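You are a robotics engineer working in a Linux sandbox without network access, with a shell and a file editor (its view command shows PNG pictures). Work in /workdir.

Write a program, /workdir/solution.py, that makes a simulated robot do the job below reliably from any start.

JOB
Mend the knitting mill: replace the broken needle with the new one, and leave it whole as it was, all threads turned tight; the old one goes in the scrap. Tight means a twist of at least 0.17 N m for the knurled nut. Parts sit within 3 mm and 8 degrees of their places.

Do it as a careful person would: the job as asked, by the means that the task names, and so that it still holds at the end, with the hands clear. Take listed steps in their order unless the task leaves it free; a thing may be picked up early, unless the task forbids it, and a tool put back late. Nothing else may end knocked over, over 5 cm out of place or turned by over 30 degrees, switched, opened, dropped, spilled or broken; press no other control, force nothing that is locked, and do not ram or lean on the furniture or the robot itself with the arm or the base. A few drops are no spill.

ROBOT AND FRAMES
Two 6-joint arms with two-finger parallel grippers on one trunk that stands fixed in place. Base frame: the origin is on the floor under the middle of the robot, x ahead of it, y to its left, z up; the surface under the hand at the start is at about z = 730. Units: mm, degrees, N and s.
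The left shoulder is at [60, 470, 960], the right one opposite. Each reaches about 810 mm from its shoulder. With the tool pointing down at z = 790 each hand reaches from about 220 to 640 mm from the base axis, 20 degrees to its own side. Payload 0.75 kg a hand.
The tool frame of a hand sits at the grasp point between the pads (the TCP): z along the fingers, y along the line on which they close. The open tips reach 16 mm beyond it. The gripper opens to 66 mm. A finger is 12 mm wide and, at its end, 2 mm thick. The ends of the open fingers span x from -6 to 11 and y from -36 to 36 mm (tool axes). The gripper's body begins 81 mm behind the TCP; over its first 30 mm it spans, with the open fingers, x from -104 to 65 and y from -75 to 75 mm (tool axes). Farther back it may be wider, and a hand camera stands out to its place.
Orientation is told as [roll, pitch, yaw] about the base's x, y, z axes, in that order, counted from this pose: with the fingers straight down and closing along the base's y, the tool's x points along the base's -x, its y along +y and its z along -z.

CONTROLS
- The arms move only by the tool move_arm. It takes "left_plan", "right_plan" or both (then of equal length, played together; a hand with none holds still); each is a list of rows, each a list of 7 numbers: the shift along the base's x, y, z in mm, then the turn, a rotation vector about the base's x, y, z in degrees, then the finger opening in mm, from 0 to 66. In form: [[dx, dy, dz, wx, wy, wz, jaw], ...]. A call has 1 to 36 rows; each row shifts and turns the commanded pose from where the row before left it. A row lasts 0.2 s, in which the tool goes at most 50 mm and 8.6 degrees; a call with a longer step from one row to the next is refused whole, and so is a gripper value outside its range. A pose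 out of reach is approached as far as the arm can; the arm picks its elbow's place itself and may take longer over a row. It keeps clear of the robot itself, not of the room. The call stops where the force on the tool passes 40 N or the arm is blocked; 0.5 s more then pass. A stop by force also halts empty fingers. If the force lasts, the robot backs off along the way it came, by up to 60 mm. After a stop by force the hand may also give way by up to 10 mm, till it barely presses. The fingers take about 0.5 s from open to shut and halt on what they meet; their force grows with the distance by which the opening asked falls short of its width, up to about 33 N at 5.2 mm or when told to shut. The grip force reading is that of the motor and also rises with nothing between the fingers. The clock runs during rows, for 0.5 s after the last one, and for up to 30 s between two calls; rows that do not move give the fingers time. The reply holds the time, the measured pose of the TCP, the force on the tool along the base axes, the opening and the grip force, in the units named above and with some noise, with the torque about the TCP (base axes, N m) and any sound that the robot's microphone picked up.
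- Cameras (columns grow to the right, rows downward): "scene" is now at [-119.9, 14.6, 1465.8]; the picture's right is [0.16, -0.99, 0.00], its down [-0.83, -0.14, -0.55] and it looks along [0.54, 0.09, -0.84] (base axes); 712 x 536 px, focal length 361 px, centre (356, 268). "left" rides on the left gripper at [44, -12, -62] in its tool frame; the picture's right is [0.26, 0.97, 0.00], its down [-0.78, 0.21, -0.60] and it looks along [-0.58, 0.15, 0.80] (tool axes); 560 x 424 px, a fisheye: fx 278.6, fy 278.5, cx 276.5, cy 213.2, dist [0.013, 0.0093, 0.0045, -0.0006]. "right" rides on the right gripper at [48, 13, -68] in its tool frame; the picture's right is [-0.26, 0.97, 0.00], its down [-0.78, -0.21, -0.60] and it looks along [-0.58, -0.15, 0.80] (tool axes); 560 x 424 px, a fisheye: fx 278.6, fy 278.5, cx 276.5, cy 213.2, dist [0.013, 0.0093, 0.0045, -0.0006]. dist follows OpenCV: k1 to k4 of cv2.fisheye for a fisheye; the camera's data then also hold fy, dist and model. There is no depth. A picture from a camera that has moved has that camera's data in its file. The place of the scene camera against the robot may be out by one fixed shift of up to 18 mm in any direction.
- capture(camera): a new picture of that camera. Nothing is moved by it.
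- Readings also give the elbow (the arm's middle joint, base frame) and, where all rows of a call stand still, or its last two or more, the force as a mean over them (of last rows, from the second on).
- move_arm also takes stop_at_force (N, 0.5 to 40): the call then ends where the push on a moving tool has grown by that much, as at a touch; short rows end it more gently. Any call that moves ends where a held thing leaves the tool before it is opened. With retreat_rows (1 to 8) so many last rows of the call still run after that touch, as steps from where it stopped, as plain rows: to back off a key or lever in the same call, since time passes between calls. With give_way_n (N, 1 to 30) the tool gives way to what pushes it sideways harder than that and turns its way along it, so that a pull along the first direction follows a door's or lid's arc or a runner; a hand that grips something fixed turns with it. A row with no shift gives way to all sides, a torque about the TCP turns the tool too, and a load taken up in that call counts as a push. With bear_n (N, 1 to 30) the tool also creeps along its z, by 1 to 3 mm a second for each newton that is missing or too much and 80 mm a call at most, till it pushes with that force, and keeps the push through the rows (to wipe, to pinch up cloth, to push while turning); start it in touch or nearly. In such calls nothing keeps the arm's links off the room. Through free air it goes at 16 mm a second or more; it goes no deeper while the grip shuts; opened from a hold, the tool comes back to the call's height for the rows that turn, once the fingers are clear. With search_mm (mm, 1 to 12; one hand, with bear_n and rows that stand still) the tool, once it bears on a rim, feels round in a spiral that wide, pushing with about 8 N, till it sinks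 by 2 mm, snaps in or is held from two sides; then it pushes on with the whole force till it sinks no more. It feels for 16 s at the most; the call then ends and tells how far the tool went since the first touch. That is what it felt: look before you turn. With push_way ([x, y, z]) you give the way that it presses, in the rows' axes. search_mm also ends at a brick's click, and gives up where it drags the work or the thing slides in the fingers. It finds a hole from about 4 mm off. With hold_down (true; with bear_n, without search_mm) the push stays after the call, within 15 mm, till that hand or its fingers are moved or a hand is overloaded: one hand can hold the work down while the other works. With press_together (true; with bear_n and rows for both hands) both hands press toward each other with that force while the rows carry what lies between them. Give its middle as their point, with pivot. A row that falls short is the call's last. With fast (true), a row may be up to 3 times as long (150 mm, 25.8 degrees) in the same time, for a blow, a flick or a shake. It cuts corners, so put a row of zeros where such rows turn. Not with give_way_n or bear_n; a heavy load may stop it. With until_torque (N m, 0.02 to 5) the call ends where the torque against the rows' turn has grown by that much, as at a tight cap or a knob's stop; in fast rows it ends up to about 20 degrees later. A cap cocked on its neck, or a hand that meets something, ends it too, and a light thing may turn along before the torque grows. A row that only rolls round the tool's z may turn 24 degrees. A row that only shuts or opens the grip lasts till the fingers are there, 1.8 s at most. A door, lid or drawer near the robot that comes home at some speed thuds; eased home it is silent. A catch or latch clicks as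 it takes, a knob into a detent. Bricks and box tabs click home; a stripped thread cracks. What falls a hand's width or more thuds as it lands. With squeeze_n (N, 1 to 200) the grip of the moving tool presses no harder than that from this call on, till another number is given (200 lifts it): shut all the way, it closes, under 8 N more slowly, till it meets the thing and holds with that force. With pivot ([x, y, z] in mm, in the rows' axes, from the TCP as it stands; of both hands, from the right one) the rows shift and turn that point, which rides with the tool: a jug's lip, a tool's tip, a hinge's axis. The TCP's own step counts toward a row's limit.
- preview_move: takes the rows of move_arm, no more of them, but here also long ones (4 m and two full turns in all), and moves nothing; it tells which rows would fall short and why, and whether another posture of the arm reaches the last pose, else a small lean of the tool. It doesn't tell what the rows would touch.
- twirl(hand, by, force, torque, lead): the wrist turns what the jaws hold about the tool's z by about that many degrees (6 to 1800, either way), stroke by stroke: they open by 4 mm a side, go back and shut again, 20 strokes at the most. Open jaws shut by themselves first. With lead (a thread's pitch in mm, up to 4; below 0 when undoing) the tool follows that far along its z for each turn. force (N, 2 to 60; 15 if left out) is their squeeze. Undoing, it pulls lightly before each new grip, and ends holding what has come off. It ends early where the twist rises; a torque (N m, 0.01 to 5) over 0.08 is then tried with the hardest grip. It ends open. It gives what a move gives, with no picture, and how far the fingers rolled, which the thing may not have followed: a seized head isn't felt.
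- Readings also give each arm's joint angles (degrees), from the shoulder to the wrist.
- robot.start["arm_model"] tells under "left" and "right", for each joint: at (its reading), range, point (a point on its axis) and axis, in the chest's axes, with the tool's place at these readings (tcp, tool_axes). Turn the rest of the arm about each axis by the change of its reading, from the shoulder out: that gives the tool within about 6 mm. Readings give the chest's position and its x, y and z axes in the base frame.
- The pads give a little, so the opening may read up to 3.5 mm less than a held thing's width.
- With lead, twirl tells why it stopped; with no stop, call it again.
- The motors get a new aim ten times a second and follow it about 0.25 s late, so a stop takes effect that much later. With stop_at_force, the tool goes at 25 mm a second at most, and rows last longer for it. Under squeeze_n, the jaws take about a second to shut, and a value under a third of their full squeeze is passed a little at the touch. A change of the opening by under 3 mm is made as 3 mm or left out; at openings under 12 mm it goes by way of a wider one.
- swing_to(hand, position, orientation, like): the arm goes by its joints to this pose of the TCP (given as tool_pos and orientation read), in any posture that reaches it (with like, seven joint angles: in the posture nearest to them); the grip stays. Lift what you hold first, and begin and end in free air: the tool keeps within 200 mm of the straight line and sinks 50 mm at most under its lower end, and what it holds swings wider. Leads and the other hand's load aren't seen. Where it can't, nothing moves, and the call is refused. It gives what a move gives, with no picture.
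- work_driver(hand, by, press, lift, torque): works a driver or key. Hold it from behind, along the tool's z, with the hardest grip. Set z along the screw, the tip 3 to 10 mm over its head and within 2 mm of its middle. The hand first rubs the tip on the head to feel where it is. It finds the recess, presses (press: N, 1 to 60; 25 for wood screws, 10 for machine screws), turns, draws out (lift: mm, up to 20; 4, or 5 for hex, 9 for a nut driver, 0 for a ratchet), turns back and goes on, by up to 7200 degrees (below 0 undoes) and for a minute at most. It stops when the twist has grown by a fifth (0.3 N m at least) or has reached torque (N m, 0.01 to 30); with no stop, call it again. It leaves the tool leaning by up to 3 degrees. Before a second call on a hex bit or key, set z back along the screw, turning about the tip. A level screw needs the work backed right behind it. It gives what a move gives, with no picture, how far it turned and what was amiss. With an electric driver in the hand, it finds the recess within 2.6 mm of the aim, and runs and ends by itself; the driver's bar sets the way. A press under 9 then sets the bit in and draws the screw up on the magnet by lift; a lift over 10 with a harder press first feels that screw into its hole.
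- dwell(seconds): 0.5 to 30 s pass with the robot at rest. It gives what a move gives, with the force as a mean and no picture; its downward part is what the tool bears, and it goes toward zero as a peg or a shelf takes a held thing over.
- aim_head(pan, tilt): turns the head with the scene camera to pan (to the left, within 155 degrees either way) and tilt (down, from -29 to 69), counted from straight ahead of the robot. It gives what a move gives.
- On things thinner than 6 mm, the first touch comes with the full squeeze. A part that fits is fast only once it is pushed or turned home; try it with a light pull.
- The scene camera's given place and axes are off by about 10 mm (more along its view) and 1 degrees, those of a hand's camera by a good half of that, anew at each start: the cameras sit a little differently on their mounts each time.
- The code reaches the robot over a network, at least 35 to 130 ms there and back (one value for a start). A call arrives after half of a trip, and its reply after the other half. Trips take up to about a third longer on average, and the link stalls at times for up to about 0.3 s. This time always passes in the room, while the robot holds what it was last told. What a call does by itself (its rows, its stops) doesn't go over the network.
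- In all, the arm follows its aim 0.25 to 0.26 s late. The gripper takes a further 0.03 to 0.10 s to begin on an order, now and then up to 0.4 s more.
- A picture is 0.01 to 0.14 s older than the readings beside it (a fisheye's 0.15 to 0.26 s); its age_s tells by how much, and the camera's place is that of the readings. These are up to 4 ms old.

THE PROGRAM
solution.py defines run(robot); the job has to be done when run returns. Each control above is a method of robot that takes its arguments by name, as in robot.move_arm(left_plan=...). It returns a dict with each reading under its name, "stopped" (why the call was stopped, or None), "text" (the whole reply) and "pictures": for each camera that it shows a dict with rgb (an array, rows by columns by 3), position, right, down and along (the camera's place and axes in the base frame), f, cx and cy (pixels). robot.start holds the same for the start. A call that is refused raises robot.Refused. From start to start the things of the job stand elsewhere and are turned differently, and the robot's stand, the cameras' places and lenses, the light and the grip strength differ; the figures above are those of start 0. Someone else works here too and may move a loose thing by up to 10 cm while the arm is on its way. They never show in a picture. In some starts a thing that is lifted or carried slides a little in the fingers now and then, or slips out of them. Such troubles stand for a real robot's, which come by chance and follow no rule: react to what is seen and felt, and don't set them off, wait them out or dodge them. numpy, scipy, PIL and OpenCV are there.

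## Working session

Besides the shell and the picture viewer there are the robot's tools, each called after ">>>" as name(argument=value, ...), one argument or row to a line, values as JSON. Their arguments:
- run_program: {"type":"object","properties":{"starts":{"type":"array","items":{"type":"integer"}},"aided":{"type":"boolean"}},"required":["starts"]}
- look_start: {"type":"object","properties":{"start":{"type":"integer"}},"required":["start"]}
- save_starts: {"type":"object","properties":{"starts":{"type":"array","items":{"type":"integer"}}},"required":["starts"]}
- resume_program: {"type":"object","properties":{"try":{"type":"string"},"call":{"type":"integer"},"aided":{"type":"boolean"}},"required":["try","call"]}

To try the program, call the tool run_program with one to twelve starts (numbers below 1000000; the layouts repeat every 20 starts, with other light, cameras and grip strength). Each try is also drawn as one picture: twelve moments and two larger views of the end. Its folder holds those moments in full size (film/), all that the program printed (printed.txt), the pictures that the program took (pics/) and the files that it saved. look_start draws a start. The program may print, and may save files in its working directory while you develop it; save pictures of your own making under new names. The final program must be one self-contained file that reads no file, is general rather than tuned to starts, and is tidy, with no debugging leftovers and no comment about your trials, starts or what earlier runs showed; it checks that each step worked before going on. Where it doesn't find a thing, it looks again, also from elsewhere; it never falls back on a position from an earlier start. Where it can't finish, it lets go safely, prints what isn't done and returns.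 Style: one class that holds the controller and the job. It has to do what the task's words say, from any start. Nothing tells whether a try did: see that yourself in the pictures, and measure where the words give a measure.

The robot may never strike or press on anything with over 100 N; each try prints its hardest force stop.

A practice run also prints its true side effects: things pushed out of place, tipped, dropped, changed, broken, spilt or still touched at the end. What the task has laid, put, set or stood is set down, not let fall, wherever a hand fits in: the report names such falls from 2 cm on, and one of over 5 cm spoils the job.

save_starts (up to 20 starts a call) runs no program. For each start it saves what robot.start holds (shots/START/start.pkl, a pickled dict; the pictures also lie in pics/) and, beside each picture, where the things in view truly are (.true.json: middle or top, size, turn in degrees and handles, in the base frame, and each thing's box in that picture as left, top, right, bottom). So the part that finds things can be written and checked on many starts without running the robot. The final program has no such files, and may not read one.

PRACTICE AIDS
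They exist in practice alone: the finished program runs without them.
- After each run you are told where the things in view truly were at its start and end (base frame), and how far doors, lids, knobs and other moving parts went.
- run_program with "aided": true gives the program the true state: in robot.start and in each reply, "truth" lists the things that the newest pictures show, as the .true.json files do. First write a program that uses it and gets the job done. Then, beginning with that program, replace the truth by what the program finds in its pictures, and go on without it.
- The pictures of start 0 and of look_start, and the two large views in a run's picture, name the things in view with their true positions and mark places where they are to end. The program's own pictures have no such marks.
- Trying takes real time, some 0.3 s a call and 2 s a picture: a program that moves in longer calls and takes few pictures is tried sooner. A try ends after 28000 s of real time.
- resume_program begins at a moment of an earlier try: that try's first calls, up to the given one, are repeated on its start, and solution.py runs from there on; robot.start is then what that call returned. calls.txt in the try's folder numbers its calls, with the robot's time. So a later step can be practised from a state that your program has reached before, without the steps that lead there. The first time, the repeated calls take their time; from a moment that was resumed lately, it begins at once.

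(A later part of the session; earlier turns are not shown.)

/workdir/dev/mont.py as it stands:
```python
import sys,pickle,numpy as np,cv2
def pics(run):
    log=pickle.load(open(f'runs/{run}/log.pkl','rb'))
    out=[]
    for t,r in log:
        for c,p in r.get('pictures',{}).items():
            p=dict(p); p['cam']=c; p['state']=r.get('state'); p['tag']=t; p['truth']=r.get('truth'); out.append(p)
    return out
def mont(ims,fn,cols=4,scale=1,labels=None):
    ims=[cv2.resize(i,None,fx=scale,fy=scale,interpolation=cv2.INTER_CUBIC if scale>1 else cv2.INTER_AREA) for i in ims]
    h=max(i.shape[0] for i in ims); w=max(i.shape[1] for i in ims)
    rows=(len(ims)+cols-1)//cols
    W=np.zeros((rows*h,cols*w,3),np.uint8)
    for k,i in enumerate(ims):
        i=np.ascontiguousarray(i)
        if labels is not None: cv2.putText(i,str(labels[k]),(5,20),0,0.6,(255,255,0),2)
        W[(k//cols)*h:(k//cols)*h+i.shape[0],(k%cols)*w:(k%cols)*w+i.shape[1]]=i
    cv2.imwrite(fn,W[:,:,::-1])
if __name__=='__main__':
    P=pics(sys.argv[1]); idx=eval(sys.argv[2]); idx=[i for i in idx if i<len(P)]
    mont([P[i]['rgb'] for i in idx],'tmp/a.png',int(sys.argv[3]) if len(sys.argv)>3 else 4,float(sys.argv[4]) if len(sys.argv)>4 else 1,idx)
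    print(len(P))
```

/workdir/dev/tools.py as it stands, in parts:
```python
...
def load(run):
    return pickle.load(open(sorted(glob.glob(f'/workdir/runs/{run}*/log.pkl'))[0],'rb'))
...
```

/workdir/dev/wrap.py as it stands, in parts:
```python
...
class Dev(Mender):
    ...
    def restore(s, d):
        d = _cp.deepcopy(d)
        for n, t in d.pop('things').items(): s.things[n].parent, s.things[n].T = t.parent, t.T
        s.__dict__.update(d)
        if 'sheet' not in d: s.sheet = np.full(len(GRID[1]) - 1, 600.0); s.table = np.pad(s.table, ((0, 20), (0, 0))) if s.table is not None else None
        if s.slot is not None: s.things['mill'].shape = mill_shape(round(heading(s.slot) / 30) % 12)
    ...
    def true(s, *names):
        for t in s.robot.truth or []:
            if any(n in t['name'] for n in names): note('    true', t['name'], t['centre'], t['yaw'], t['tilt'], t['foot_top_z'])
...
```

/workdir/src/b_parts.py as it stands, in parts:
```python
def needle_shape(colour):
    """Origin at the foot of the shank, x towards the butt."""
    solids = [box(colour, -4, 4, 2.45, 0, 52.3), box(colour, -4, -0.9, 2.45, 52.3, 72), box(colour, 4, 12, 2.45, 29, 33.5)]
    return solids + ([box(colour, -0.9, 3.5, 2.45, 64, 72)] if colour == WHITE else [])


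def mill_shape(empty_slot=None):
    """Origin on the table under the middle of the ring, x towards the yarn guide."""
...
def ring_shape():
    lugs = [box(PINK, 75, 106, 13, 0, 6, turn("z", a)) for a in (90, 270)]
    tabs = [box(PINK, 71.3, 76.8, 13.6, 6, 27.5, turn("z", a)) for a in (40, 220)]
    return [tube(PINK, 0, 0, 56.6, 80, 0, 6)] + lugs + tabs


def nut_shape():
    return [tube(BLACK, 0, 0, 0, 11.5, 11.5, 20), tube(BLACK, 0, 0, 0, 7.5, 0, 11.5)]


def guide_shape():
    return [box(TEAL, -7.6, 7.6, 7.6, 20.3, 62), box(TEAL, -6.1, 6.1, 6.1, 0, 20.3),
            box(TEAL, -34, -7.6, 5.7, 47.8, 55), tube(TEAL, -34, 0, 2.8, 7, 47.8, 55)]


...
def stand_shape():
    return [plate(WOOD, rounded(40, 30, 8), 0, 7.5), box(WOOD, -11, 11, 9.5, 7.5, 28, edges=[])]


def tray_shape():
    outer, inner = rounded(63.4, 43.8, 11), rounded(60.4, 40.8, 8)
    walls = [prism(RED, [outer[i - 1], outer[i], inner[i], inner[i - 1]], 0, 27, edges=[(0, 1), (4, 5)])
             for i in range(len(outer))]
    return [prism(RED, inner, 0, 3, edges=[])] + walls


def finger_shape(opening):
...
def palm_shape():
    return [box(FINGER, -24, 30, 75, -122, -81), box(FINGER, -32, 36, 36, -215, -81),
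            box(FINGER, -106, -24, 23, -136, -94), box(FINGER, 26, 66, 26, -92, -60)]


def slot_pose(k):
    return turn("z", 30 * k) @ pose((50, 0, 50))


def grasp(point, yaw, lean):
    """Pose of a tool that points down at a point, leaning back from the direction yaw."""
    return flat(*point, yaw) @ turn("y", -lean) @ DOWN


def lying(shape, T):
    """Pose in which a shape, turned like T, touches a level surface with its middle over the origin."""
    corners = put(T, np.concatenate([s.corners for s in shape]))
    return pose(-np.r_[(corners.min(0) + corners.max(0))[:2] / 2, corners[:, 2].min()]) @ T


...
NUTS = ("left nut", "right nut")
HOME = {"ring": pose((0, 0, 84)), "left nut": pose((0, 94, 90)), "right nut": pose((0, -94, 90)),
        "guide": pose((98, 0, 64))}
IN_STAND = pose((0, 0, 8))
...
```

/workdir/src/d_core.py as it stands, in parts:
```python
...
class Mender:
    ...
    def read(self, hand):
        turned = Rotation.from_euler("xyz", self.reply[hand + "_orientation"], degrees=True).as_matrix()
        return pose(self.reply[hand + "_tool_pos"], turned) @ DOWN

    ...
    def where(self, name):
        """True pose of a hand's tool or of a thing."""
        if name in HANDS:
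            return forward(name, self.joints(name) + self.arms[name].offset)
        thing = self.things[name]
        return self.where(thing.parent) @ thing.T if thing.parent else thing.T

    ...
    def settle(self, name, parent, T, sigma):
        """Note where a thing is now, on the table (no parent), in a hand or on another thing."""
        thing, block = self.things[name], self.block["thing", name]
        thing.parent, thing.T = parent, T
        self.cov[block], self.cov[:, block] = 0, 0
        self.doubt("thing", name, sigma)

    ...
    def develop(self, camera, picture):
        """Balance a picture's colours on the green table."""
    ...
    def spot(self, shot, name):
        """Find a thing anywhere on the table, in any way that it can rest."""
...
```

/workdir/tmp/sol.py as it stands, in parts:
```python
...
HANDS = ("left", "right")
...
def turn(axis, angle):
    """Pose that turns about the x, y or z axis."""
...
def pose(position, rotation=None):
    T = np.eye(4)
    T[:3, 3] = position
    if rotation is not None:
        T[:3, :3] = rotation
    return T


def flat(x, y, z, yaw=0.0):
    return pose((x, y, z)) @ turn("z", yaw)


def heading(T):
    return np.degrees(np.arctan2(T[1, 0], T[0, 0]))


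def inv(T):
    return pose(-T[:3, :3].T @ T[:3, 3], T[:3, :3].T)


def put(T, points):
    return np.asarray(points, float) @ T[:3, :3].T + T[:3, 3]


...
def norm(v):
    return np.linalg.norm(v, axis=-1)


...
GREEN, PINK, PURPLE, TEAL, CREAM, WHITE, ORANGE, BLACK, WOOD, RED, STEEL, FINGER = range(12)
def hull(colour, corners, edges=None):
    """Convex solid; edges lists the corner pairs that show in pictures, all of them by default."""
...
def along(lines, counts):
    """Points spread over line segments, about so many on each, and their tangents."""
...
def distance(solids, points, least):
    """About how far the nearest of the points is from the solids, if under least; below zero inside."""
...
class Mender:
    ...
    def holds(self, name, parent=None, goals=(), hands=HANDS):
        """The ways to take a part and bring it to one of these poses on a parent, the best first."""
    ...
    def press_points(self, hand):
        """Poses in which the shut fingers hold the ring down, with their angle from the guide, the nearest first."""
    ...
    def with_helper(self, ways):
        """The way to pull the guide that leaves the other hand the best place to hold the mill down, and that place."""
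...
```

View /workdir/runs/027_start0/film.png

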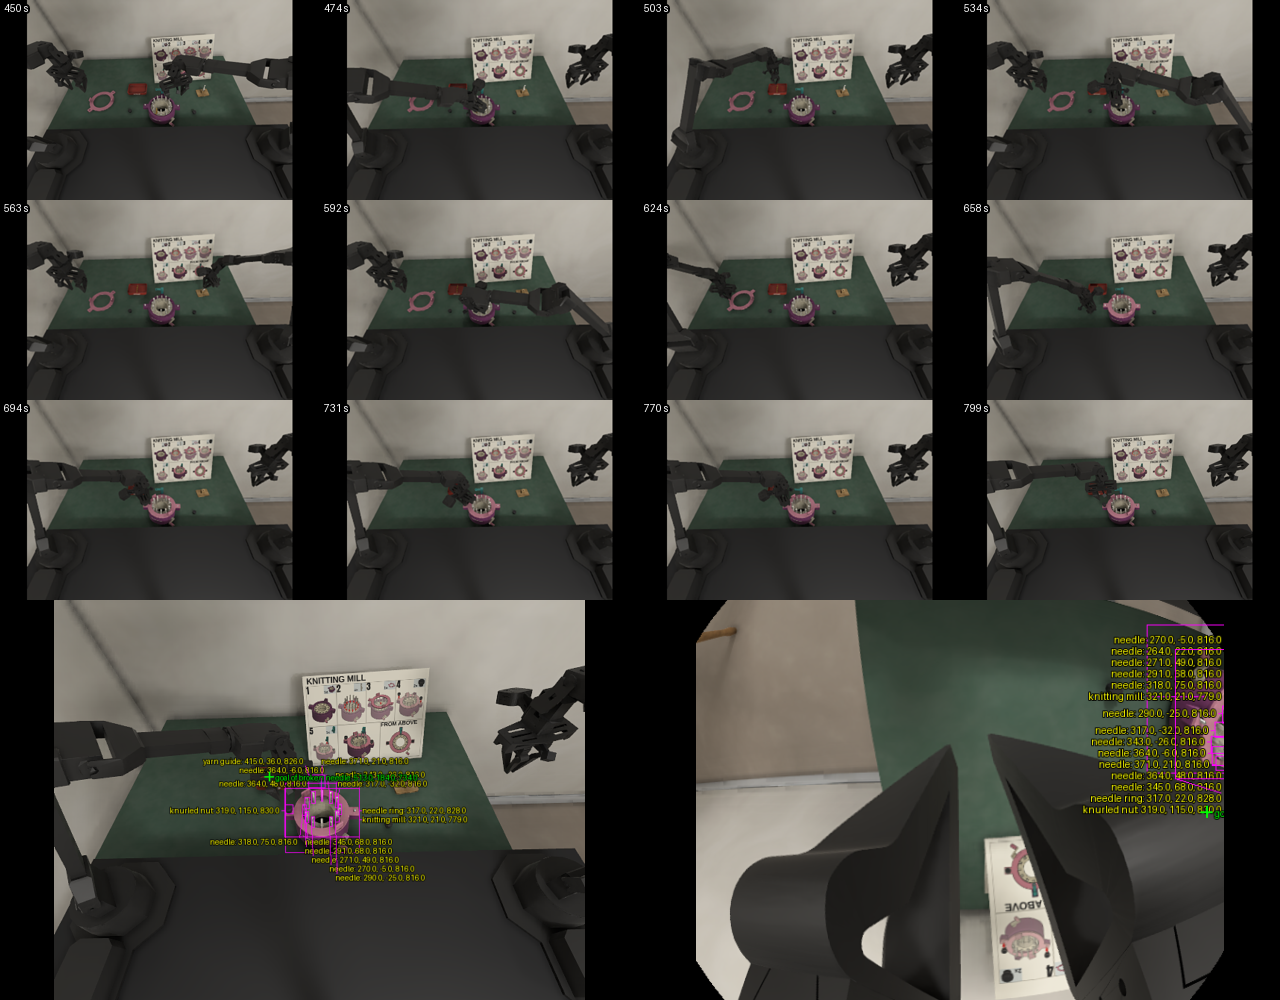

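```bash
cd /workdir && cat dev/tools.py dev/build.py dev/v.py dev/z.py; tail -30 runs/027*/calls.txt | cut -c1-200; python - <<'E'
import pickle,sys
sys.path.insert(0,'dev')
from tools import *
L=load('027')
for c in L['calls'][-12:]:
    print(c[0],c[1],{k:(v if k[-4:]!='plan' else (len(v),v[0])) for k,v in c[2].items()}, c[3].get('left_moment'), c[3].get('left_joint angles'))
E
```

```text
import sys,os,glob,pickle,time,json
import numpy as np, cv2
np.set_printoptions(precision=2,suppress=True,linewidth=200)
sys.path.insert(0,'/workdir/dev')
from mont import mont
def source(): return ''.join(open(f).read() for f in sorted(glob.glob('/workdir/src/[a-z]_*.py')))
open('/workdir/tmp/sol.py','w').write(source()); sys.path.insert(0,'/workdir/tmp')
from sol import *
def overlay(m,shot,names,scale=2,crop=None,raw=False):
    rgb=shot.lens['rgb'] if raw else shot.rgb.clip(0,255).astype(np.uint8)
    im=cv2.resize(rgb,None,fx=scale,fy=scale,interpolation=cv2.INTER_CUBIC); allp=[]
    for n in names:
        if n not in HANDS and m.things[n].T is None: continue
        own,others=m.split(shot,n); e=outline(shot,own,m.seen_from(shot,n),others,3.)
        for p,a,b in zip(e.pixels,e.a,e.b):
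            q=(p+.5)*scale-.5; allp.append(q); cv2.circle(im,(int(q[0]*16),int(q[1]*16)),10,(0,255,255) if a!=b else (255,255,0),-1,cv2.LINE_AA,4)
    if crop and allp:
        c=(np.min(allp,0)+np.max(allp,0))/2; return cv2.getRectSubPix(im,crop,tuple(float(round(x)) for x in c))
    return im
exec(open('/workdir/dev/wrap.py').read())
def load(run):
    return pickle.load(open(sorted(glob.glob(f'/workdir/runs/{run}*/log.pkl'))[0],'rb'))
_ST=pickle.load(open('/workdir/shots/0/start.pkl','rb'))
def revive(log,i,when='after'):
    sh=log['shots'][i]; m=Dev(Record(start=_ST,Refused=Exception)); m.restore(sh['before'])
    p=dict(sh['picture']); p['rgb']=cv2.imdecode(p['rgb'],1); shot=m.develop(sh['camera'],p)
    if when=='after' and 'after' in sh: m.restore(sh['after'])
    return m,shot
def layout(s):
    """A Dev with the things of layout s and both hands withdrawn."""
    L=pickle.load(open('/workdir/tmp/lay.pkl','rb'))[s]
    m=Dev(Record(start=_ST,Refused=Exception)); m.restore([x for x in load('010')['marks'] if x[0]=='survey'][0][2])
    m.things['mill'].T=flat(*L['c'],730,L['a'])
    if L['new']: m.things['stand'].T=flat(*L['new'][0][:2],730,L['new'][1])
    return m
def sethand(m,h,T,opening=None):
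    m.arms[h].offset=np.zeros(6); m.reply[h+'_tool_pos']=T[:3,3]; m.reply[h+'_orientation']=Rotation.from_matrix((T@inv(DOWN))[:3,:3]).as_euler('xyz',degrees=True)
    if opening is not None: m.reply[h+'_opening']=opening
# build.py script [run mark]
import sys,glob,pickle,base64,zlib,ast
src=''.join(open(f).read() for f in sorted(glob.glob('/workdir/src/[a-z]_*.py')))+open('/workdir/dev/wrap.py').read()+open('/workdir/dev/ex.py').read()+open(sys.argv[1]).read()
if len(sys.argv)>2:
    f=sorted(glob.glob(f'/workdir/runs/{sys.argv[2]}*/log.pkl'))[0]
    log=pickle.load(open(f,'rb')); ms=[x for x in log['marks'] if x[0]==sys.argv[3] or str(x[1])==sys.argv[3]]
    tag,n,st=ms[int(sys.argv[4]) if len(sys.argv)>4 else 0]
    src+='\n_RESUME[:]=[%d,%r]\n'%(n,base64.b64encode(zlib.compress(pickle.dumps(st))).decode())
    print('resume',f.split('/')[-2],'call',n)
ast.parse(src); open('/workdir/solution.py','w').write(src)
from tools import *
# v.py run idx cols scale [names|-] [crop]
log=load(sys.argv[1]); idx=[i for i in eval(sys.argv[2]) if i<len(log['shots'])]; ims=[]
for i in idx:
    m,shot=revive(log,i); names=sys.argv[5].split(',') if len(sys.argv)>5 else [n for n in dict.fromkeys(f[0] for f in log['shots'][i]['fits'])]
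    names=[n for n in names if n!='-']
    im=overlay(m,shot,names,float(sys.argv[4]),raw=True)
    if len(sys.argv)>6:
        x0,x1,y0,y1=[int(v*float(sys.argv[4])) for v in eval(sys.argv[6])]; im=im[y0:y1,x0:x1]
    ims.append(im)
mont(ims,'tmp/a.png',int(sys.argv[3]),1,idx)
from tools import *
# z.py "[(run,idx,thing,point,half_mm),...]" cols size [overlay]
ims=[]; logs={}
for run,i,n,p,half in eval(sys.argv[1]):
    log=logs.setdefault(run,None) or load(run); logs[run]=log
    m,shot=revive(log,i); C=put(m.seen_from(shot,n),p); c=project(shot.lens,C); S=int(sys.argv[3]); sc=S/(2*half*shot.lens['f']/norm(C))
    im=overlay(m,shot,[n] if len(sys.argv)>4 else [],sc,raw=True)
    ims.append(cv2.getRectSubPix(im,(S,S),tuple(float(x) for x in (c+.5)*sc-.5)))
mont(ims,'tmp/a.png',int(sys.argv[2]),1,list(range(len(ims))))
384 747.7 s move_arm
385 751.8 s move_arm
386 751.9 s capture
387 753.6 s move_arm
388 754.9 s move_arm
389 756.5 s move_arm
390 761.3 s move_arm
391 763.0 s move_arm
392 767.0 s move_arm
393 767.1 s capture
394 768.9 s move_arm
395 770.3 s move_arm
396 774.4 s move_arm
397 776.0 s move_arm
398 780.0 s move_arm
399 780.2 s capture
400 781.9 s move_arm
401 783.4 s move_arm
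402 784.8 s move_arm
403 786.5 s move_arm
404 788.1 s move_arm
405 788.2 s capture
406 789.8 s move_arm
407 791.0 s move_arm
408 792.2 s move_arm
409 793.9 s move_arm
410 795.1 s move_arm
411 796.8 s move_arm
412 798.4 s move_arm
413 798.5 s capture
402 move_arm {'left_plan': (17, [-0.0, 0.0, -0.0, -0.8, -1.4, -21.9, 0.0]), 'until_torque': 0.1} [-0.07, 0.03, -0.26] [52.1, 25.5, 0.0, 98.2, 5.0, 55.0, 117.7]
403 move_arm {'left_plan': (4, [0.0, 0.0, 0.0, 0.0, 0.0, 0.0, 38.0]), 'squeeze_n': 200} [-0.18, -0.21, -0.08] [52.1, 25.5, 0.0, 98.2, 5.0, 55.0, 119.2]
404 move_arm {'left_plan': (5, [-0.0, 0.0, 0.0, -0.8, -1.2, -19.2, 38.0])} [-0.31, -0.16, 0.12] [51.7, 25.5, 0.0, 98.1, 6.3, 55.7, 60.9]
405 capture {'camera': 'left'} None None
406 move_arm {'left_plan': (3, [2.4, -7.0, 26.5, -2.3, -1.8, -1.4, 38.0])} [-0.27, -0.21, 0.1] [51.8, 24.7, 0.0, 97.0, 6.2, 56.7, 59.5]
407 move_arm {'left_plan': (3, [-4.6, 5.5, -20.5, 2.6, 0.9, -1.0, 38.0])} [-0.11, 0.02, 0.09] [52.2, 24.7, 0.0, 97.0, 5.5, 56.7, 59.2]
408 move_arm {'left_plan': (3, [-0.9, 2.2, -3.4, 0.3, -0.2, -0.3, 38.0])} [0.25, 0.25, 0.01] [52.3, 24.7, 0.0, 97.4, 5.1, 56.4, 59.2]
409 move_arm {'left_plan': (4, [0.0, 0.0, 0.0, 0.0, 0.0, 0.0, 0.0]), 'squeeze_n': 200} [0.07, 0.32, 0.02] [52.3, 24.7, 0.0, 97.4, 4.8, 56.5, 59.3]
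410 move_arm {'left_plan': (3, [-0.0, 0.0, -0.0, -0.0, -0.1, -2.0, 0.0])} [0.21, 0.25, 0.28] [52.3, 24.7, 0.0, 97.5, 4.8, 56.4, 58.8]
411 move_arm {'left_plan': (4, [0.0, 0.0, 0.0, 0.0, 0.0, 0.0, 38.0]), 'squeeze_n': 200} [0.24, 0.22, 0.04] [52.3, 24.7, 0.0, 97.5, 4.8, 56.3, 57.6]
412 move_arm {'left_plan': (5, [5.0, -5.8, 37.5, -2.3, -1.7, 0.2, 38.0])} [-0.24, -0.28, 0.01] [52.3, 20.9, 0.0, 93.5, 4.8, 64.0, 57.6]
413 capture {'camera': 'left'} None None
```

```bash
cd /workdir && ls shots/3 shots/3/pics; python - <<'E'
import json,glob
for s in (3,):
    for f in sorted(glob.glob(f'shots/{s}/pics/*scene*.true.json')):
        d=json.load(open(f)); 
        for t in (d if isinstance(d,list) else d.get('things',d)): print({k:v for k,v in t.items() if k in('name','centre','yaw','size','goal')})
E
cat dev/lay.py dev/lay2.py dev/t12.py; cat dev/ex.py
```

```text
shots/3:
pics
start.pkl

shots/3/pics:
000_left.json
000_left.png
000_left.true.json
000_right.json
000_right.png
000_right.true.json
000_scene.json
000_scene.png
000_scene.true.json
{'name': 'knitting mill', 'centre': [299.0, -39.0, 779.0], 'size': [212.0, 211.0, 99.0], 'yaw': -52.0}
{'name': 'needle', 'centre': [329.0, -84.0, 816.0], 'size': [16.0, 5.0, 72.0], 'yaw': -52.0}
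{'name': 'needle', 'centre': [346.0, -61.0, 816.0], 'size': [16.0, 5.0, 72.0], 'yaw': -22.0}
{'name': 'needle', 'centre': [350.0, -34.0, 816.0], 'size': [16.0, 5.0, 72.0], 'yaw': 8.0}
{'name': 'needle', 'centre': [339.0, -8.0, 816.0], 'size': [16.0, 5.0, 72.0], 'yaw': 38.0}
{'name': 'needle', 'centre': [317.0, 9.0, 816.0], 'size': [16.0, 5.0, 72.0], 'yaw': 68.0}
{'name': 'needle', 'centre': [289.0, 13.0, 816.0], 'size': [16.0, 5.0, 72.0], 'yaw': 98.0}
{'name': 'needle', 'centre': [263.0, 2.0, 816.0], 'size': [16.0, 5.0, 72.0], 'yaw': 128.0}
{'name': 'needle', 'centre': [246.0, -20.0, 816.0], 'size': [16.0, 5.0, 72.0], 'yaw': 158.0}
{'name': 'needle', 'centre': [516.0, -87.0, 774.0], 'size': [16.0, 5.0, 72.0], 'yaw': -77.0}
{'name': 'needle', 'centre': [253.0, -74.0, 816.0], 'size': [16.0, 5.0, 72.0], 'yaw': -142.0}
{'name': 'needle', 'centre': [275.0, -91.0, 816.0], 'size': [16.0, 5.0, 72.0], 'yaw': -112.0}
{'name': 'needle', 'centre': [303.0, -94.0, 816.0], 'size': [16.0, 5.0, 72.0], 'yaw': -82.0}
{'name': 'needle ring', 'centre': [296.0, -41.0, 828.0], 'size': [212.0, 160.0, 28.0], 'yaw': -52.0}
{'name': 'yarn guide', 'centre': [361.0, 9.0, 825.0], 'size': [16.0, 49.0, 62.0], 'yaw': -52.0}
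{'name': 'knurled nut', 'centre': [239.0, 34.0, 830.0], 'size': [23.0, 23.0, 21.0], 'yaw': -52.0}
import json,glob,numpy as np,pickle
L={}
for s in range(20):
    th=[]
    for f in glob.glob(f'shots/{s}/pics/*.true.json'): th+=json.load(open(f))['things']
    ring=[t for t in th if t['name']=='needle ring']; mill=[t for t in th if t['name']=='knitting mill']
    nd={tuple(t['centre']):t for t in th if 'needle' in t['name'] and 'ring' not in t['name']}
    new=[t for t in nd.values() if t['centre'][2]<800]
    br=[t for t in nd.values() if t['name']!='needle']
    c=np.array(ring[0]['centre'][:2]); a=mill[0]['yaw']+90; u=lambda d:np.array([np.cos(np.radians(a+d)),np.sin(np.radians(a+d))])
    D=lambda p:'%3d/%3d'%(np.hypot(p[0]-60,p[1]-470),np.hypot(p[0]-60,p[1]+470))
    k=int(round(((br[0]['yaw']-a)%360)/30)) if br else -1
    L[s]=dict(c=c,a=a,k=k,new=(new[0]['centre'],new[0]['yaw']) if new else None)
    print(s,c,a,'k',k,'guide',D(c+98*u(0)),'nutL',D(c+94*u(90)),'nutR',D(c+94*u(-90)),'tab40',D(c+74*u(40)),'tab220',D(c+74*u(220)),'slot',D(c+50*u(30*k)),'new',(new[0]['centre'][:2],new[0]['yaw'],D(new[0]['centre'])) if new else None)
pickle.dump(L,open('tmp/lay.pkl','wb'))
print({t['name'] for t in th})
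import sys; sys.path.insert(0,'dev')
from tools import *
L=pickle.load(open('tmp/lay.pkl','rb'))
for s in range(20):
    st=pickle.load(open(f'shots/{s}/start.pkl','rb')); th={}
    for f in glob.glob(f'shots/{s}/pics/*.true.json'):
        for t in json.load(open(f))['things']:
            th.setdefault(t['name'],[]).append(t)
    if s==0: print({k:len(v) for k,v in th.items()})
    print(s,[(k,v[0]['centre'],v[0].get('yaw')) for k,v in th.items() if 'broken' in k or 'scrap' in k or 'tray' in k or 'goal' in k])
import sys; sys.path.insert(0,'dev')
from tools import *
def desc(G):
    return 'yaw %d lean %d'%(round(np.degrees(np.arctan2(-G[0,1],G[1,1]))),round(np.degrees(np.arcsin(G[2,0]))))
for s in range(20):
    m=layout(s); out=[]
    for kind in ('y','x'):
        m.things['guide'].grasps=[grasp((0,0,54),yaw,lean) for yaw in (0,180) for lean in range(-40,50,8)] if kind=='y' else [grasp((0,0,57),yaw,lean)@pose((-3,0,-13)) for yaw in (90,-90) for lean in range(-40,50,8)]
        best=[]
        for a in (90,-90,180):
            w=m.holds('guide',goals=[m.where('guide')@turn('z',a)])
            if w: best.append((round(w[0][0]),a,w[0][1],desc(w[0][2])))
        out.append(max(best) if best else None)
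    print(s,out)
```

```bash
cd /workdir && cat > dev/lay3.py <<'E'
import sys; sys.path.insert(0,'dev')
from tools import *
L=pickle.load(open('tmp/lay.pkl','rb'))
for s in range(20):
    st=pickle.load(open(f'shots/{s}/start.pkl','rb'))
    m=Dev(Record(start=st,Refused=Exception))
    for part,T in HOME.items(): m.settle(part,'mill',T,np.zeros(6))
    shot=m.develop('scene',st['pictures']['scene'])
    r=m.spot(shot,'mill'); r2=m.spot(shot,'tray')
    th=[]
    for f in glob.glob(f'shots/{s}/pics/*.true.json'): th+=json.load(open(f))['things']
    ks={int(round(((t['yaw']-L[s]['a'])%360)/30))%12 for t in th if t['name']=='needle' and t['centre'][2]>800}
    miss=sorted(set(range(12))-ks)
    M=flat(*L[s]['c'],730,L[s]['a'])
    tr=None
    if r2:
        tr=m.where('tray').copy()
        if r: tr[:2,3]+=M[:2,3]-m.where('mill')[:2,3]
    L[s]['tray']=tr; L[s]['miss']=miss
    print(s,L[s]['c'],L[s]['a'],miss,None if tr is None else (tr[:2,3].round(),round(heading(tr))),L[s]['new'])
pickle.dump(L,open('tmp/lay.pkl','wb'))
E
python dev/lay3.py
```

```text
0 [315.  19.] -5.0 [5] (array([510., 188.]), 90) ([473.0, -269.0, 774.0], -82.0)
1 [339.  53.] -18.0 [5] (array([479., 295.]), 112) ([475.0, -201.0, 774.0], -118.0)
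2 [285. -89.] 51.0 [5] (array([518., 233.]), 88) ([507.0, -274.0, 774.0], -101.0)
3 [296. -41.] 38.0 [5] (array([466., 399.]), 126) ([516.0, -87.0, 774.0], -77.0)
4 [ 320. -155.] 22.0 [5] (array([502., 320.]), 68) ([513.0, -205.0, 774.0], -101.0)
5 [307. -34.] -7.0 [5] (array([406., 232.]), 109) ([482.0, -296.0, 774.0], -83.0)
6 [377. -39.] 9.0 [5] (array([484., 211.]), 94) ([520.0, -250.0, 774.0], -87.0)
7 [368. -78.] 5.0 [5] (array([411., 176.]), 87) ([478.0, -306.0, 774.0], -95.0)
8 [327.   9.] 27.0 [5] (array([454., 281.]), 59) ([453.0, -194.0, 774.0], -89.0)
9 [387.  -7.] 15.0 [5] (array([467., 222.]), 90) ([477.0, -222.0, 774.0], -79.0)
10 [387.   7.] -10.0 [0, 5] (array([472., 290.]), 105) ([524.0, -211.0, 774.0], -85.0)
11 [300. -32.] 23.0 [5] (array([471., 328.]), 103) ([488.0, -229.0, 774.0], -91.0)
12 [314.  43.] 1.0 [5] (array([416., 341.]), 103) ([447.0, -171.0, 774.0], -80.0)
13 [309.  84.] -3.0 [5] (array([472., 280.]), 80) ([525.0, -206.0, 774.0], -95.0)
14 [300.  32.] 23.0 [5] (array([510., 173.]), 88) ([520.0, -283.0, 774.0], -94.0)
15 [325. -50.] -23.0 [5] (array([431., 233.]), 100) ([484.0, -265.0, 774.0], -106.0)
16 [312. -37.] 7.0 [5] (array([500., 187.]), 120) ([505.0, -306.0, 774.0], -108.0)
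17 [ 320. -269.] 6.0 [5] (array([457., 167.]), 80) ([527.0, -314.0, 774.0], -92.0)
18 [290. -34.] 37.0 [5] (array([484., 272.]), 74) ([532.0, -215.0, 774.0], -79.0)
19 [389.  90.] -28.0 [5] (array([472., 361.]), 89) ([494.0, -178.0, 774.0], -91.0)
```

```bash
cd /workdir && cat >> dev/tools.py <<'E'
def layout2(s):
    L=pickle.load(open('/workdir/tmp/lay.pkl','rb'))[s]
    m=Dev(Record(start=_ST,Refused=Exception)); m.restore([x for x in load('022')['marks'] if x[0]=='survey'][0][2])
    m.things['mill'].T=flat(*L['c'],730,L['a']); m.things['tray'].T=L['tray']
    m.things['stand'].T=flat(*L['new'][0][:2],730,L['new'][1])
    m.slot=slot_pose(5); m.things['mill'].shape=mill_shape(5); m.settle('old needle','mill',m.slot,np.zeros(6))
    m.settle('new needle','stand',IN_STAND,np.zeros(6))
    return m
E
cat > dev/t13.py <<'E'
import sys; sys.path.insert(0,'dev')
from tools import *
def desc(w):
    if not w: return 'NONE'
    w=w[0]; return '%s %.0f'%(w.hand[0],w.merit)
for s in range(20):
    m=layout2(s); out=[]; t0=time.time()
    w=m.holds('guide','mill',[HOME['guide']@turn('z',a) for a in (90,-90)]); out.append('guide '+desc(w))
    way,P=m.with_helper(w); out.append('helper' if P is not None else 'NOHELP')
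    m.things['guide'].T=way.goal
    for n in NUTS:
        out.append(n[0]+'nut '+desc(m.holds(n)))
    for n in NUTS: m.things[n].T=None
    out.append('ring '+desc(m.holds('ring'))); m.things['ring'].T=None
    th=m.things['old needle']
    lays = [lying(th.shape, turn("y", sign * tilt)) for tilt in (30, 45, 60) for sign in (1, -1)]
    lays = [pose((36 * np.sign(T[0, 2]) * (abs(T[0, 2]) - 1), 0, 0)) @ T for T in lays]
    w=m.holds('old needle','tray',[flat(0, 0, 3, end + yaw) @ T for T in lays for end in (0, 180) for yaw in range(-60, 61, 20)])
    out.append('old '+desc(w)+(' tilt %.0f'%np.degrees(np.arccos(w[0].goal[2,2])) if w else '')+' any '+desc(m.holds('old needle'))); th.T=None
    out.append('new '+desc(m.holds('new needle','mill',[m.slot])))
    print(s,' | '.join(out),round(time.time()-t0))
E
python dev/t13.py
```

```text
0 guide l 64 | helper | lnut l 69 | rnut r 69 | ring l 60 | old l 80 tilt 60 any l 65 | new r 50 1
1 guide l 60 | helper | lnut l 69 | rnut r 69 | ring l 59 | old l 79 tilt 60 any l 66 | new NONE 1
2 guide r 64 | NOHELP | lnut r 68 | rnut r 69 | ring r 58 | old NONE any r 64 | new r 64 1
3 guide l 62 | helper | lnut l 69 | rnut r 69 | ring l 58 | old l 79 tilt 60 any r 64 | new r 51 1
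4 guide r 67 | helper | lnut r 68 | rnut r 69 | ring r 57 | old NONE any r 64 | new r 64 1
5 guide r 66 | helper | lnut l 69 | rnut r 69 | ring r 58 | old l 83 tilt 60 any l 65 | new r 62 1
6 guide r 56 | helper | lnut l 69 | rnut r 69 | ring r 57 | old l 83 tilt 60 any l 65 | new r 64 1
7 guide r 65 | helper | lnut l 65 | rnut r 69 | ring r 57 | old l 83 tilt 60 any r 63 | new r 63 1
8 guide l 63 | helper | lnut l 69 | rnut r 69 | ring l 59 | old l 83 tilt 60 any l 64 | new r 64 1
9 guide l 49 | helper | lnut l 69 | rnut r 69 | ring r 57 | old l 83 tilt 60 any l 65 | new r 60 1
10 guide r 49 | helper | lnut l 69 | rnut r 69 | ring r 58 | old l 82 tilt 60 any l 66 | new r 39 2
11 guide r 61 | helper | lnut l 69 | rnut r 69 | ring l 59 | old l 83 tilt 60 any l 64 | new r 64 1
12 guide l 66 | helper | lnut l 69 | rnut r 69 | ring l 60 | old l 83 tilt 60 any l 65 | new r 45 1
13 guide l 67 | helper | lnut l 69 | rnut r 69 | ring l 60 | old l 80 tilt 60 any l 65 | new NONE 1
14 guide l 67 | helper | lnut l 69 | rnut r 69 | ring l 59 | old l 82 tilt 60 any l 64 | new r 62 1
15 guide r 67 | helper | lnut l 69 | rnut r 69 | ring r 59 | old l 83 tilt 60 any l 66 | new r 59 1
16 guide r 66 | helper | lnut l 69 | rnut r 69 | ring r 58 | old l 83 tilt 60 any l 65 | new r 63 1
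17 guide r 67 | helper | lnut r 68 | rnut r 63 | ring r 57 | old NONE any r 58 | new r 58 1
18 guide l 63 | helper | lnut l 69 | rnut r 69 | ring l 58 | old l 82 tilt 60 any r 64 | new r 57 1
19 guide l 51 | helper | lnut l 69 | rnut l 64 | ring l 56 | old l 79 tilt 60 any l 66 | new NONE 1
```

```bash
cd /workdir && cat > dev/t14.py <<'E'
import sys; sys.path.insert(0,'dev')
from tools import *
def desc(w):
    if not w: return 'NONE'
    w=w[0]; G=w.G; return '%s %.0f %s lean %.0f'%(w.hand[0],w.merit,'x' if abs(G[0,1])>.5 else 'y',np.degrees(np.arccos(-G[2,2])))
for s in (0,1,2,4,10,12,13,17,19):
    m=layout2(s); out=[]; t0=time.time()
    for n in ('old needle','new needle'):
        m.things[n].grasps+= [grasp((0,0,z),yaw,lean)@pose((-3.5,0,-16)) for yaw in (90,-90) for lean in range(-16,60,8) for z in (42,46)]
        m.things[n].opening=15
    w=m.holds('guide','mill',[HOME['guide']@turn('z',a) for a in (90,-90)])
    if s==2:
        print([(x.hand,round(x.merit)) for x in w]); print({h:[a for a,T in m.press_points(h)] for h in HANDS})
    m.things['guide'].T=w[0].goal
    for n in NUTS: m.things[n].T=None
    m.things['ring'].T=None
    th=m.things['old needle']
    lays = [lying(th.shape, turn(ax, sign * tilt)) for ax in 'xy' for tilt in (30, 45, 60) for sign in (1, -1)]
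    lays = [flat(0,0,0,-np.degrees(np.arctan2(T[1,2],T[0,2])))@T for T in lays]
    lays = [pose((36 * (T[0, 2] - 1), 0, 0)) @ T for T in lays]
    w=m.holds('old needle','tray',[flat(0, 0, 3, end + yaw) @ T for T in lays for end in (0, 180) for yaw in range(-60, 61, 20)])
    out.append('old '+desc(w)+(' tilt %.0f'%np.degrees(np.arccos(w[0].goal[2,2])) if w else '')+' any '+desc(m.holds('old needle'))); th.T=None
    w=m.holds('new needle','mill',[m.slot])
    out.append('new '+desc(w)+' '+str([desc([x]) for x in w[1:4]]))
    print(s,' | '.join(out),round(time.time()-t0))
E
python dev/t14.py
```

```text
0 old l 79 y lean 24 tilt 60 any l 67 x lean 0 | new r 48 x lean 0 ['r 47 y lean 8', 'r 46 y lean 16', 'r 46 y lean 24'] 2
1 old l 78 x lean 8 tilt 60 any l 66 x lean 0 | new r 48 x lean 16 ['r 46 x lean 16', 'r 38 x lean 16', 'r 37 x lean 24'] 2
[('right', 64), ('right', 64), ('right', 64), ('right', 63)]
{'left': [30, 45, 45, 45, 65, 65, 65, 65, 65, 78, 78, 78, 78, 78, 78, 78, 78, 78, 78, 78, 78, 78, 78, 78, 78, 105, 105, 105, 105, 105], 'right': [45, 60, 65, 75, 75, 78, 105, 105, 105, 105, 105, 105, 105, 105, 105, 105, 105, 105, 105, 105, 105, 105, 105, 105, 105]}
2 old l 76 x lean 8 tilt 60 any r 67 x lean 0 | new r 64 x lean 0 ['r 64 x lean 8', 'r 64 x lean 8', 'r 63 y lean 24'] 3
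4 old l 54 x lean 24 tilt 60 any r 68 x lean 0 | new r 63 y lean 24 ['r 62 x lean 0', 'r 61 y lean 32', 'r 60 y lean 16'] 6
10 old l 81 y lean 24 tilt 60 any l 67 x lean 0 | new r 52 x lean 8 ['r 52 x lean 8', 'r 35 y lean 8', 'r 33 y lean 0'] 2
12 old l 82 y lean 24 tilt 60 any l 67 x lean 0 | new r 54 x lean 8 ['r 54 x lean 8', 'r 53 x lean 0', 'r 51 x lean 0'] 2
13 old l 79 y lean 24 tilt 60 any l 67 x lean 0 | new NONE [] 2
17 old NONE any r 67 x lean 0 | new r 55 y lean 24 ['r 54 y lean 16', 'r 54 y lean 32', 'r 53 y lean 8'] 1
19 old l 79 x lean 8 tilt 60 any l 66 x lean 0 | new NONE [] 2
```

```bash
cd /workdir && cp -r src tmp/src_027 && python - <<'E'
import re
p='src/b_parts.py'; s=open(p).read()
i=s.index('def lying(shape, T):'); j=s.index('NUTS = ')
s=s[:i]+'''def corners_of(shape):
    return np.concatenate([s.corners for s in shape])


def lying(shape, tilt, spin):
    """Pose in which a shape touches a level surface, its top tilted towards x, so that it falls flat round the origin."""
    T, corners = turn("y", tilt) @ turn("z", spin), corners_of(shape)
    return pose((-corners[:, 2].max() / 2 * (tilt % 180 > 0), 0, -put(T, corners)[:, 2].min())) @ T


def pinch(point, yaw, lean):
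    """Like grasp, but with the ends of the fingers at the point."""
    return grasp(point, yaw, lean) @ pose((-3.5, 0, -16))


def pinches(rests, heights, floor):
    """Grasps of a fallen part at these heights of its axis, with the ends of the fingers just over the table."""
    grasps = []
    for rest, z, yaw, lean in product(rests, heights, (0, 180), (-42, 0, 42)):
        G = pinch(put(rest, (0, 0, z)), yaw, lean)
        grasps.append(inv(rest) @ G @ pose((0, 0, (floor - put(G, FINGERS)[:, 2].min()) / G[2, 2])))
    return grasps


def make_things():
    """Each thing with its shape, its ways to rest on the table and the turn after which it looks the same.

    A part also has its grasps, its widths in them and the opening of the fingers for it, and the poses in which it may
    be let go, each with the rest that follows. Over its seat it has the height at which it is clear of all else,
    that of the seat's mouth, and one at which it has surely found the mouth.
    """
    def thing(shape, rests=(np.eye(4),), period=360, tilts=(), **part):
        lays = [(rest, rest) for rest in rests]
        lays += [(lying(shape, tilt, spin), rests[spin < 0]) for tilt in tilts for spin in (90, -90, 0, -180)]
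        return Record(shape=shape, rests=rests, period=period, lays=lays, parent=None, T=None, seats=[], **part)

    things = {"mill": thing(mill_shape()), "stand": thing(stand_shape(), period=180), "tray": thing(tray_shape(), period=180)}
    rests = [lying(guide_shape(), 90, spin) for spin in (90, -90)]
    things["guide"] = thing(guide_shape(), rests, tilts=(62, 45), widths=[15], opening=28, clear=20, mouth=20, inside=15,
                            grasps=[grasp((0, 0, 54), yaw, lean) for yaw in (0, 180) for lean in range(-16, 50, 8)],
                            spare=pinches(rests, [30], 4))
    things["ring"] = thing(ring_shape(), period=180, widths=[5], opening=13, clear=38, mouth=15, inside=7, spare=[],
                           grasps=[turn("z", tab) @ grasp((74, 0, 28), yaw, lean)
                                   for tab in (220, 40) for yaw in (90, -90) for lean in range(0, 50, 8)])
    rests = [lying(nut_shape(), tilt, 0) for tilt in (0, 90, 180)]
    for name in NUTS:
        things[name] = thing(nut_shape(), rests, period=30, widths=[22], opening=38, clear=9, mouth=9, inside=6.5,
                             grasps=[grasp((0, 0, 24), yaw, 0) for yaw in range(0, 360, 30)],
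                             spare=pinches(rests[1:], [13.5], 1.5))
    for name, colour, heights in (("old needle", ORANGE, [45]), ("new needle", WHITE, [45, 68])):
        shape = needle_shape(colour)
        rests = [lying(shape, 90, spin) for spin in (90, -90)]
        grasps = [grasp((0, 0, 58), yaw, lean) for yaw in (0, 180) for lean in range(-16, 60, 8)]
        things[name] = thing(shape, rests, tilts=(62, 45, 30), widths=[4.5, 7.5], opening=16, clear=28, mouth=28, inside=22,
                             grasps=grasps + [pinch((0, 0, 44), yaw, lean) for yaw in (90, -90) for lean in range(-24, 33, 8)],
                             spare=pinches(rests, heights, 1))
    return things


FINGERS = corners_of(finger_shape(0))
'''+s[j:]
open(p,'w').write(s)
E
cat > dev/t15.py <<'E'
import sys; sys.path.insert(0,'dev')
from tools import *
th=make_things()
def dense(sol): 
    lines=np.concatenate([hull(0,s.corners).lines for s in sol]); return along(lines,norm(lines[:,1]-lines[:,0])/0.7)[0]
for n in ('guide','left nut','new needle'):
    t=th[n]
    for G in t.spare:
        F=finger_shape(max(t.widths)+4); P=put(G,dense(F))
        body=put(G,corners_of(finger_shape(t.opening)+palm_shape()))
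        tips=put(G,[(-1.45,0,16),(8.4,0,16)])
        print(n,'dir',G[:3,2].round(2),'x',G[:3,0].round(2),'tips',tips.round(1).tolist(),'self',round(distance(t.shape,P,30),1),'floors',[round(put(r,body)[:,2].min(),1) for r in t.rests])
E
python dev/t15.py
```

```text
guide dir [ 0.   -0.74 -0.67] x [-0.    0.67 -0.74] tips [[0.0, -3.7, 33.3], [-0.0, 2.8, 26.0]] self -0.9 floors [np.float64(4.0), np.float64(-185.4)]
guide dir [ 0. -1.  0.] x [ 0. -0. -1.] tips [[0.0, -3.6, 35.0], [0.0, -3.6, 25.1]] self 1.8 floors [np.float64(4.0), np.float64(-219.8)]
guide dir [ 0.   -0.74  0.67] x [ 0.   -0.67 -0.74] tips [[-0.0, 3.0, 34.0], [0.0, -3.6, 26.6]] self 1.8 floors [np.float64(4.0), np.float64(-187.5)]
guide dir [-0.   -0.74  0.67] x [-0.    0.67  0.74] tips [[0.0, -3.7, 26.7], [-0.0, 2.8, 34.0]] self 1.8 floors [np.float64(4.0), np.float64(-185.4)]
guide dir [ 0. -1. -0.] x [-0. -0.  1.] tips [[0.0, -3.6, 25.0], [-0.0, -3.6, 34.9]] self 1.8 floors [np.float64(4.0), np.float64(-219.8)]
guide dir [ 0.   -0.74 -0.67] x [-0.   -0.67  0.74] tips [[0.0, 3.0, 26.0], [-0.0, -3.6, 33.4]] self 0.9 floors [np.float64(4.0), np.float64(-187.5)]
guide dir [ 0.    0.74 -0.67] x [-0.   -0.67 -0.74] tips [[0.0, 3.7, 33.3], [-0.0, -2.8, 26.0]] self -1.0 floors [np.float64(-185.4), np.float64(4.0)]
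guide dir [0. 1. 0.] x [ 0.  0. -1.] tips [[0.0, 3.6, 35.0], [0.0, 3.6, 25.1]] self 1.8 floors [np.float64(-219.8), np.float64(4.0)]
guide dir [0.   0.74 0.67] x [ 0.    0.67 -0.74] tips [[-0.0, -3.0, 34.0], [0.0, 3.6, 26.6]] self 1.8 floors [np.float64(-187.5), np.float64(4.0)]
guide dir [0.   0.74 0.67] x [ 0.   -0.67  0.74] tips [[-0.0, 3.7, 26.7], [0.0, -2.8, 34.0]] self 1.8 floors [np.float64(-185.4), np.float64(4.0)]
guide dir [ 0.  1. -0.] x [0. 0. 1.] tips [[-0.0, 3.6, 25.0], [0.0, 3.6, 34.9]] self 1.8 floors [np.float64(-219.8), np.float64(4.0)]
guide dir [-0.    0.74 -0.67] x [0.   0.67 0.74] tips [[-0.0, -3.0, 26.0], [0.0, 3.6, 33.4]] self 1.0 floors [np.float64(-187.5), np.float64(4.0)]
left nut dir [ 0.74  0.   -0.67] x [-0.67  0.   -0.74] tips [[10.1, 0.0, 11.0], [3.6, 0.0, 3.7]] self 2.1 floors [np.float64(3.7), np.float64(1.5), np.float64(-170.4)]
left nut dir [1. 0. 0.] x [ 0.  0. -1.] tips [[10.0, 0.0, 18.4], [10.0, 0.0, 8.6]] self 2.4 floors [np.float64(-49.0), np.float64(1.5), np.float64(-103.0)]
left nut dir [0.74 0.   0.67] x [ 0.67  0.   -0.74] tips [[3.4, 0.0, 23.2], [10.0, 0.0, 15.9]] self 1.8 floors [np.float64(-159.2), np.float64(1.5), np.float64(-7.3)]
left nut dir [ 0.74 -0.    0.67] x [-0.67 -0.    0.74] tips [[10.1, -0.0, 16.0], [3.6, -0.0, 23.3]] self 1.9 floors [np.float64(-163.4), np.float64(1.5), np.float64(-3.3)]
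left nut dir [ 1.  0. -0.] x [ 0. -0.  1.] tips [[10.0, 0.0, 8.5], [10.0, -0.0, 18.4]] self 2.4 floors [np.float64(-96.0), np.float64(1.5), np.float64(-56.0)]
left nut dir [ 0.74  0.   -0.67] x [ 0.67 -0.    0.74] tips [[3.4, 0.0, 3.8], [10.0, 0.0, 11.1]] self 2.4 floors [np.float64(-0.3), np.float64(1.5), np.float64(-166.2)]
left nut dir [0.67 0.   0.74] x [ 0.74  0.   -0.67] tips [[-2.0, 0.0, 18.6], [5.3, 0.0, 12.1]] self 1.4 floors [np.float64(-178.1), np.float64(6.2), np.float64(1.5)]
left nut dir [0. 0. 1.] x [1. 0. 0.] tips [[-5.0, 0.0, 18.5], [4.9, 0.0, 18.5]] self 1.5 floors [np.float64(-212.5), np.float64(-51.0), np.float64(1.5)]
left nut dir [-0.67  0.    0.74] x [0.74 0.   0.67] tips [[-5.2, 0.0, 11.9], [2.1, 0.0, 18.5]] self 1.5 floors [np.float64(-180.2), np.float64(-165.7), np.float64(1.5)]
left nut dir [-0.67 -0.    0.74] x [-0.74 -0.   -0.67] tips [[2.0, 0.0, 18.6], [-5.3, -0.0, 12.1]] self 1.4 floors [np.float64(-178.1), np.float64(-169.9), np.float64(1.5)]
left nut dir [0. 0. 1.] x [-1. -0.  0.] tips [[5.0, 0.0, 18.5], [-4.9, -0.0, 18.5]] self 1.5 floors [np.float64(-212.5), np.float64(-98.0), np.float64(1.5)]
left nut dir [0.67 0.   0.74] x [-0.74 -0.    0.67] tips [[5.2, 0.0, 11.9], [-2.1, -0.0, 18.5]] self 1.5 floors [np.float64(-180.2), np.float64(2.2), np.float64(1.5)]
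new needle dir [ 0.   -0.74 -0.67] x [-0.    0.67 -0.74] tips [[0.0, -1.6, 50.2], [-0.0, 5.0, 42.9]] self 1.7 floors [np.float64(1.0), np.float64(-192.7)]
new needle dir [ 0. -1.  0.] x [ 0. -0. -1.] tips [[0.0, -1.5, 50.0], [0.0, -1.5, 40.1]] self 1.7 floors [np.float64(1.0), np.float64(-227.1)]
new needle dir [ 0.   -0.74  0.67] x [ 0.   -0.67 -0.74] tips [[-0.0, 5.1, 47.0], [0.0, -1.5, 39.7]] self 0.5 floors [np.float64(1.0), np.float64(-194.8)]
new needle dir [-0.   -0.74  0.67] x [-0.    0.67  0.74] tips [[0.0, -1.6, 39.8], [-0.0, 5.0, 47.1]] self -0.4 floors [np.float64(1.0), np.float64(-192.7)]
new needle dir [ 0. -1. -0.] x [-0. -0.  1.] tips [[0.0, -1.5, 40.0], [-0.0, -1.5, 49.9]] self 1.7 floors [np.float64(1.0), np.float64(-227.1)]
new needle dir [ 0.   -0.74 -0.67] x [-0.   -0.67  0.74] tips [[-0.0, 5.1, 43.0], [-0.0, -1.5, 50.3]] self 1.7 floors [np.float64(1.0), np.float64(-194.8)]
new needle dir [ 0.   -0.74 -0.67] x [-0.    0.67 -0.74] tips [[0.0, -1.6, 73.2], [-0.0, 5.0, 65.9]] self 1.7 floors [np.float64(1.0), np.float64(-192.7)]
new needle dir [ 0. -1.  0.] x [ 0. -0. -1.] tips [[0.0, -1.5, 73.0], [0.0, -1.5, 63.1]] self 1.7 floors [np.float64(1.0), np.float64(-227.1)]
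new needle dir [ 0.   -0.74  0.67] x [ 0.   -0.67 -0.74] tips [[-0.0, 5.1, 70.0], [0.0, -1.5, 62.7]] self 1.7 floors [np.float64(1.0), np.float64(-194.8)]
new needle dir [-0.   -0.74  0.67] x [-0.    0.67  0.74] tips [[0.0, -1.6, 62.8], [-0.0, 5.0, 70.1]] self 1.7 floors [np.float64(1.0), np.float64(-192.7)]
new needle dir [ 0. -1. -0.] x [-0. -0.  1.] tips [[0.0, -1.5, 63.0], [-0.0, -1.5, 72.9]] self 1.7 floors [np.float64(1.0), np.float64(-227.1)]
new needle dir [ 0.   -0.74 -0.67] x [-0.   -0.67  0.74] tips [[-0.0, 5.1, 66.0], [-0.0, -1.5, 73.3]] self 1.7 floors [np.float64(1.0), np.float64(-194.8)]
new needle dir [ 0.    0.74 -0.67] x [-0.   -0.67 -0.74] tips [[0.0, 1.6, 50.2], [-0.0, -5.0, 42.9]] self 1.7 floors [np.float64(-192.7), np.float64(1.0)]
new needle dir [0. 1. 0.] x [ 0.  0. -1.] tips [[0.0, 1.5, 50.0], [0.0, 1.5, 40.1]] self 1.7 floors [np.float64(-227.1), np.float64(1.0)]
new needle dir [0.   0.74 0.67] x [ 0.    0.67 -0.74] tips [[-0.0, -5.1, 47.0], [0.0, 1.5, 39.7]] self 0.6 floors [np.float64(-194.8), np.float64(1.0)]
new needle dir [0.   0.74 0.67] x [ 0.   -0.67  0.74] tips [[-0.0, 1.6, 39.8], [-0.0, -5.0, 47.1]] self -0.2 floors [np.float64(-192.7), np.float64(1.0)]
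new needle dir [ 0.  1. -0.] x [0. 0. 1.] tips [[-0.0, 1.5, 40.0], [0.0, 1.5, 49.9]] self 1.7 floors [np.float64(-227.1), np.float64(1.0)]
new needle dir [-0.    0.74 -0.67] x [0.   0.67 0.74] tips [[-0.0, -5.1, 43.0], [0.0, 1.5, 50.3]] self 1.7 floors [np.float64(-194.8), np.float64(1.0)]
new needle dir [ 0.    0.74 -0.67] x [-0.   -0.67 -0.74] tips [[0.0, 1.6, 73.2], [-0.0, -5.0, 65.9]] self 1.7 floors [np.float64(-192.7), np.float64(1.0)]
new needle dir [0. 1. 0.] x [ 0.  0. -1.] tips [[0.0, 1.5, 73.0], [0.0, 1.5, 63.1]] self 1.7 floors [np.float64(-227.1), np.float64(1.0)]
new needle dir [0.   0.74 0.67] x [ 0.    0.67 -0.74] tips [[-0.0, -5.1, 70.0], [0.0, 1.5, 62.7]] self 1.7 floors [np.float64(-194.8), np.float64(1.0)]
new needle dir [0.   0.74 0.67] x [ 0.   -0.67  0.74] tips [[-0.0, 1.6, 62.8], [-0.0, -5.0, 70.1]] self 1.7 floors [np.float64(-192.7), np.float64(1.0)]
new needle dir [ 0.  1. -0.] x [0. 0. 1.] tips [[-0.0, 1.5, 63.0], [0.0, 1.5, 72.9]] self 1.7 floors [np.float64(-227.1), np.float64(1.0)]
new needle dir [-0.    0.74 -0.67] x [0.   0.67 0.74] tips [[-0.0, -5.1, 66.0], [0.0, 1.5, 73.3]] self 1.7 floors [np.float64(-194.8), np.float64(1.0)]
```

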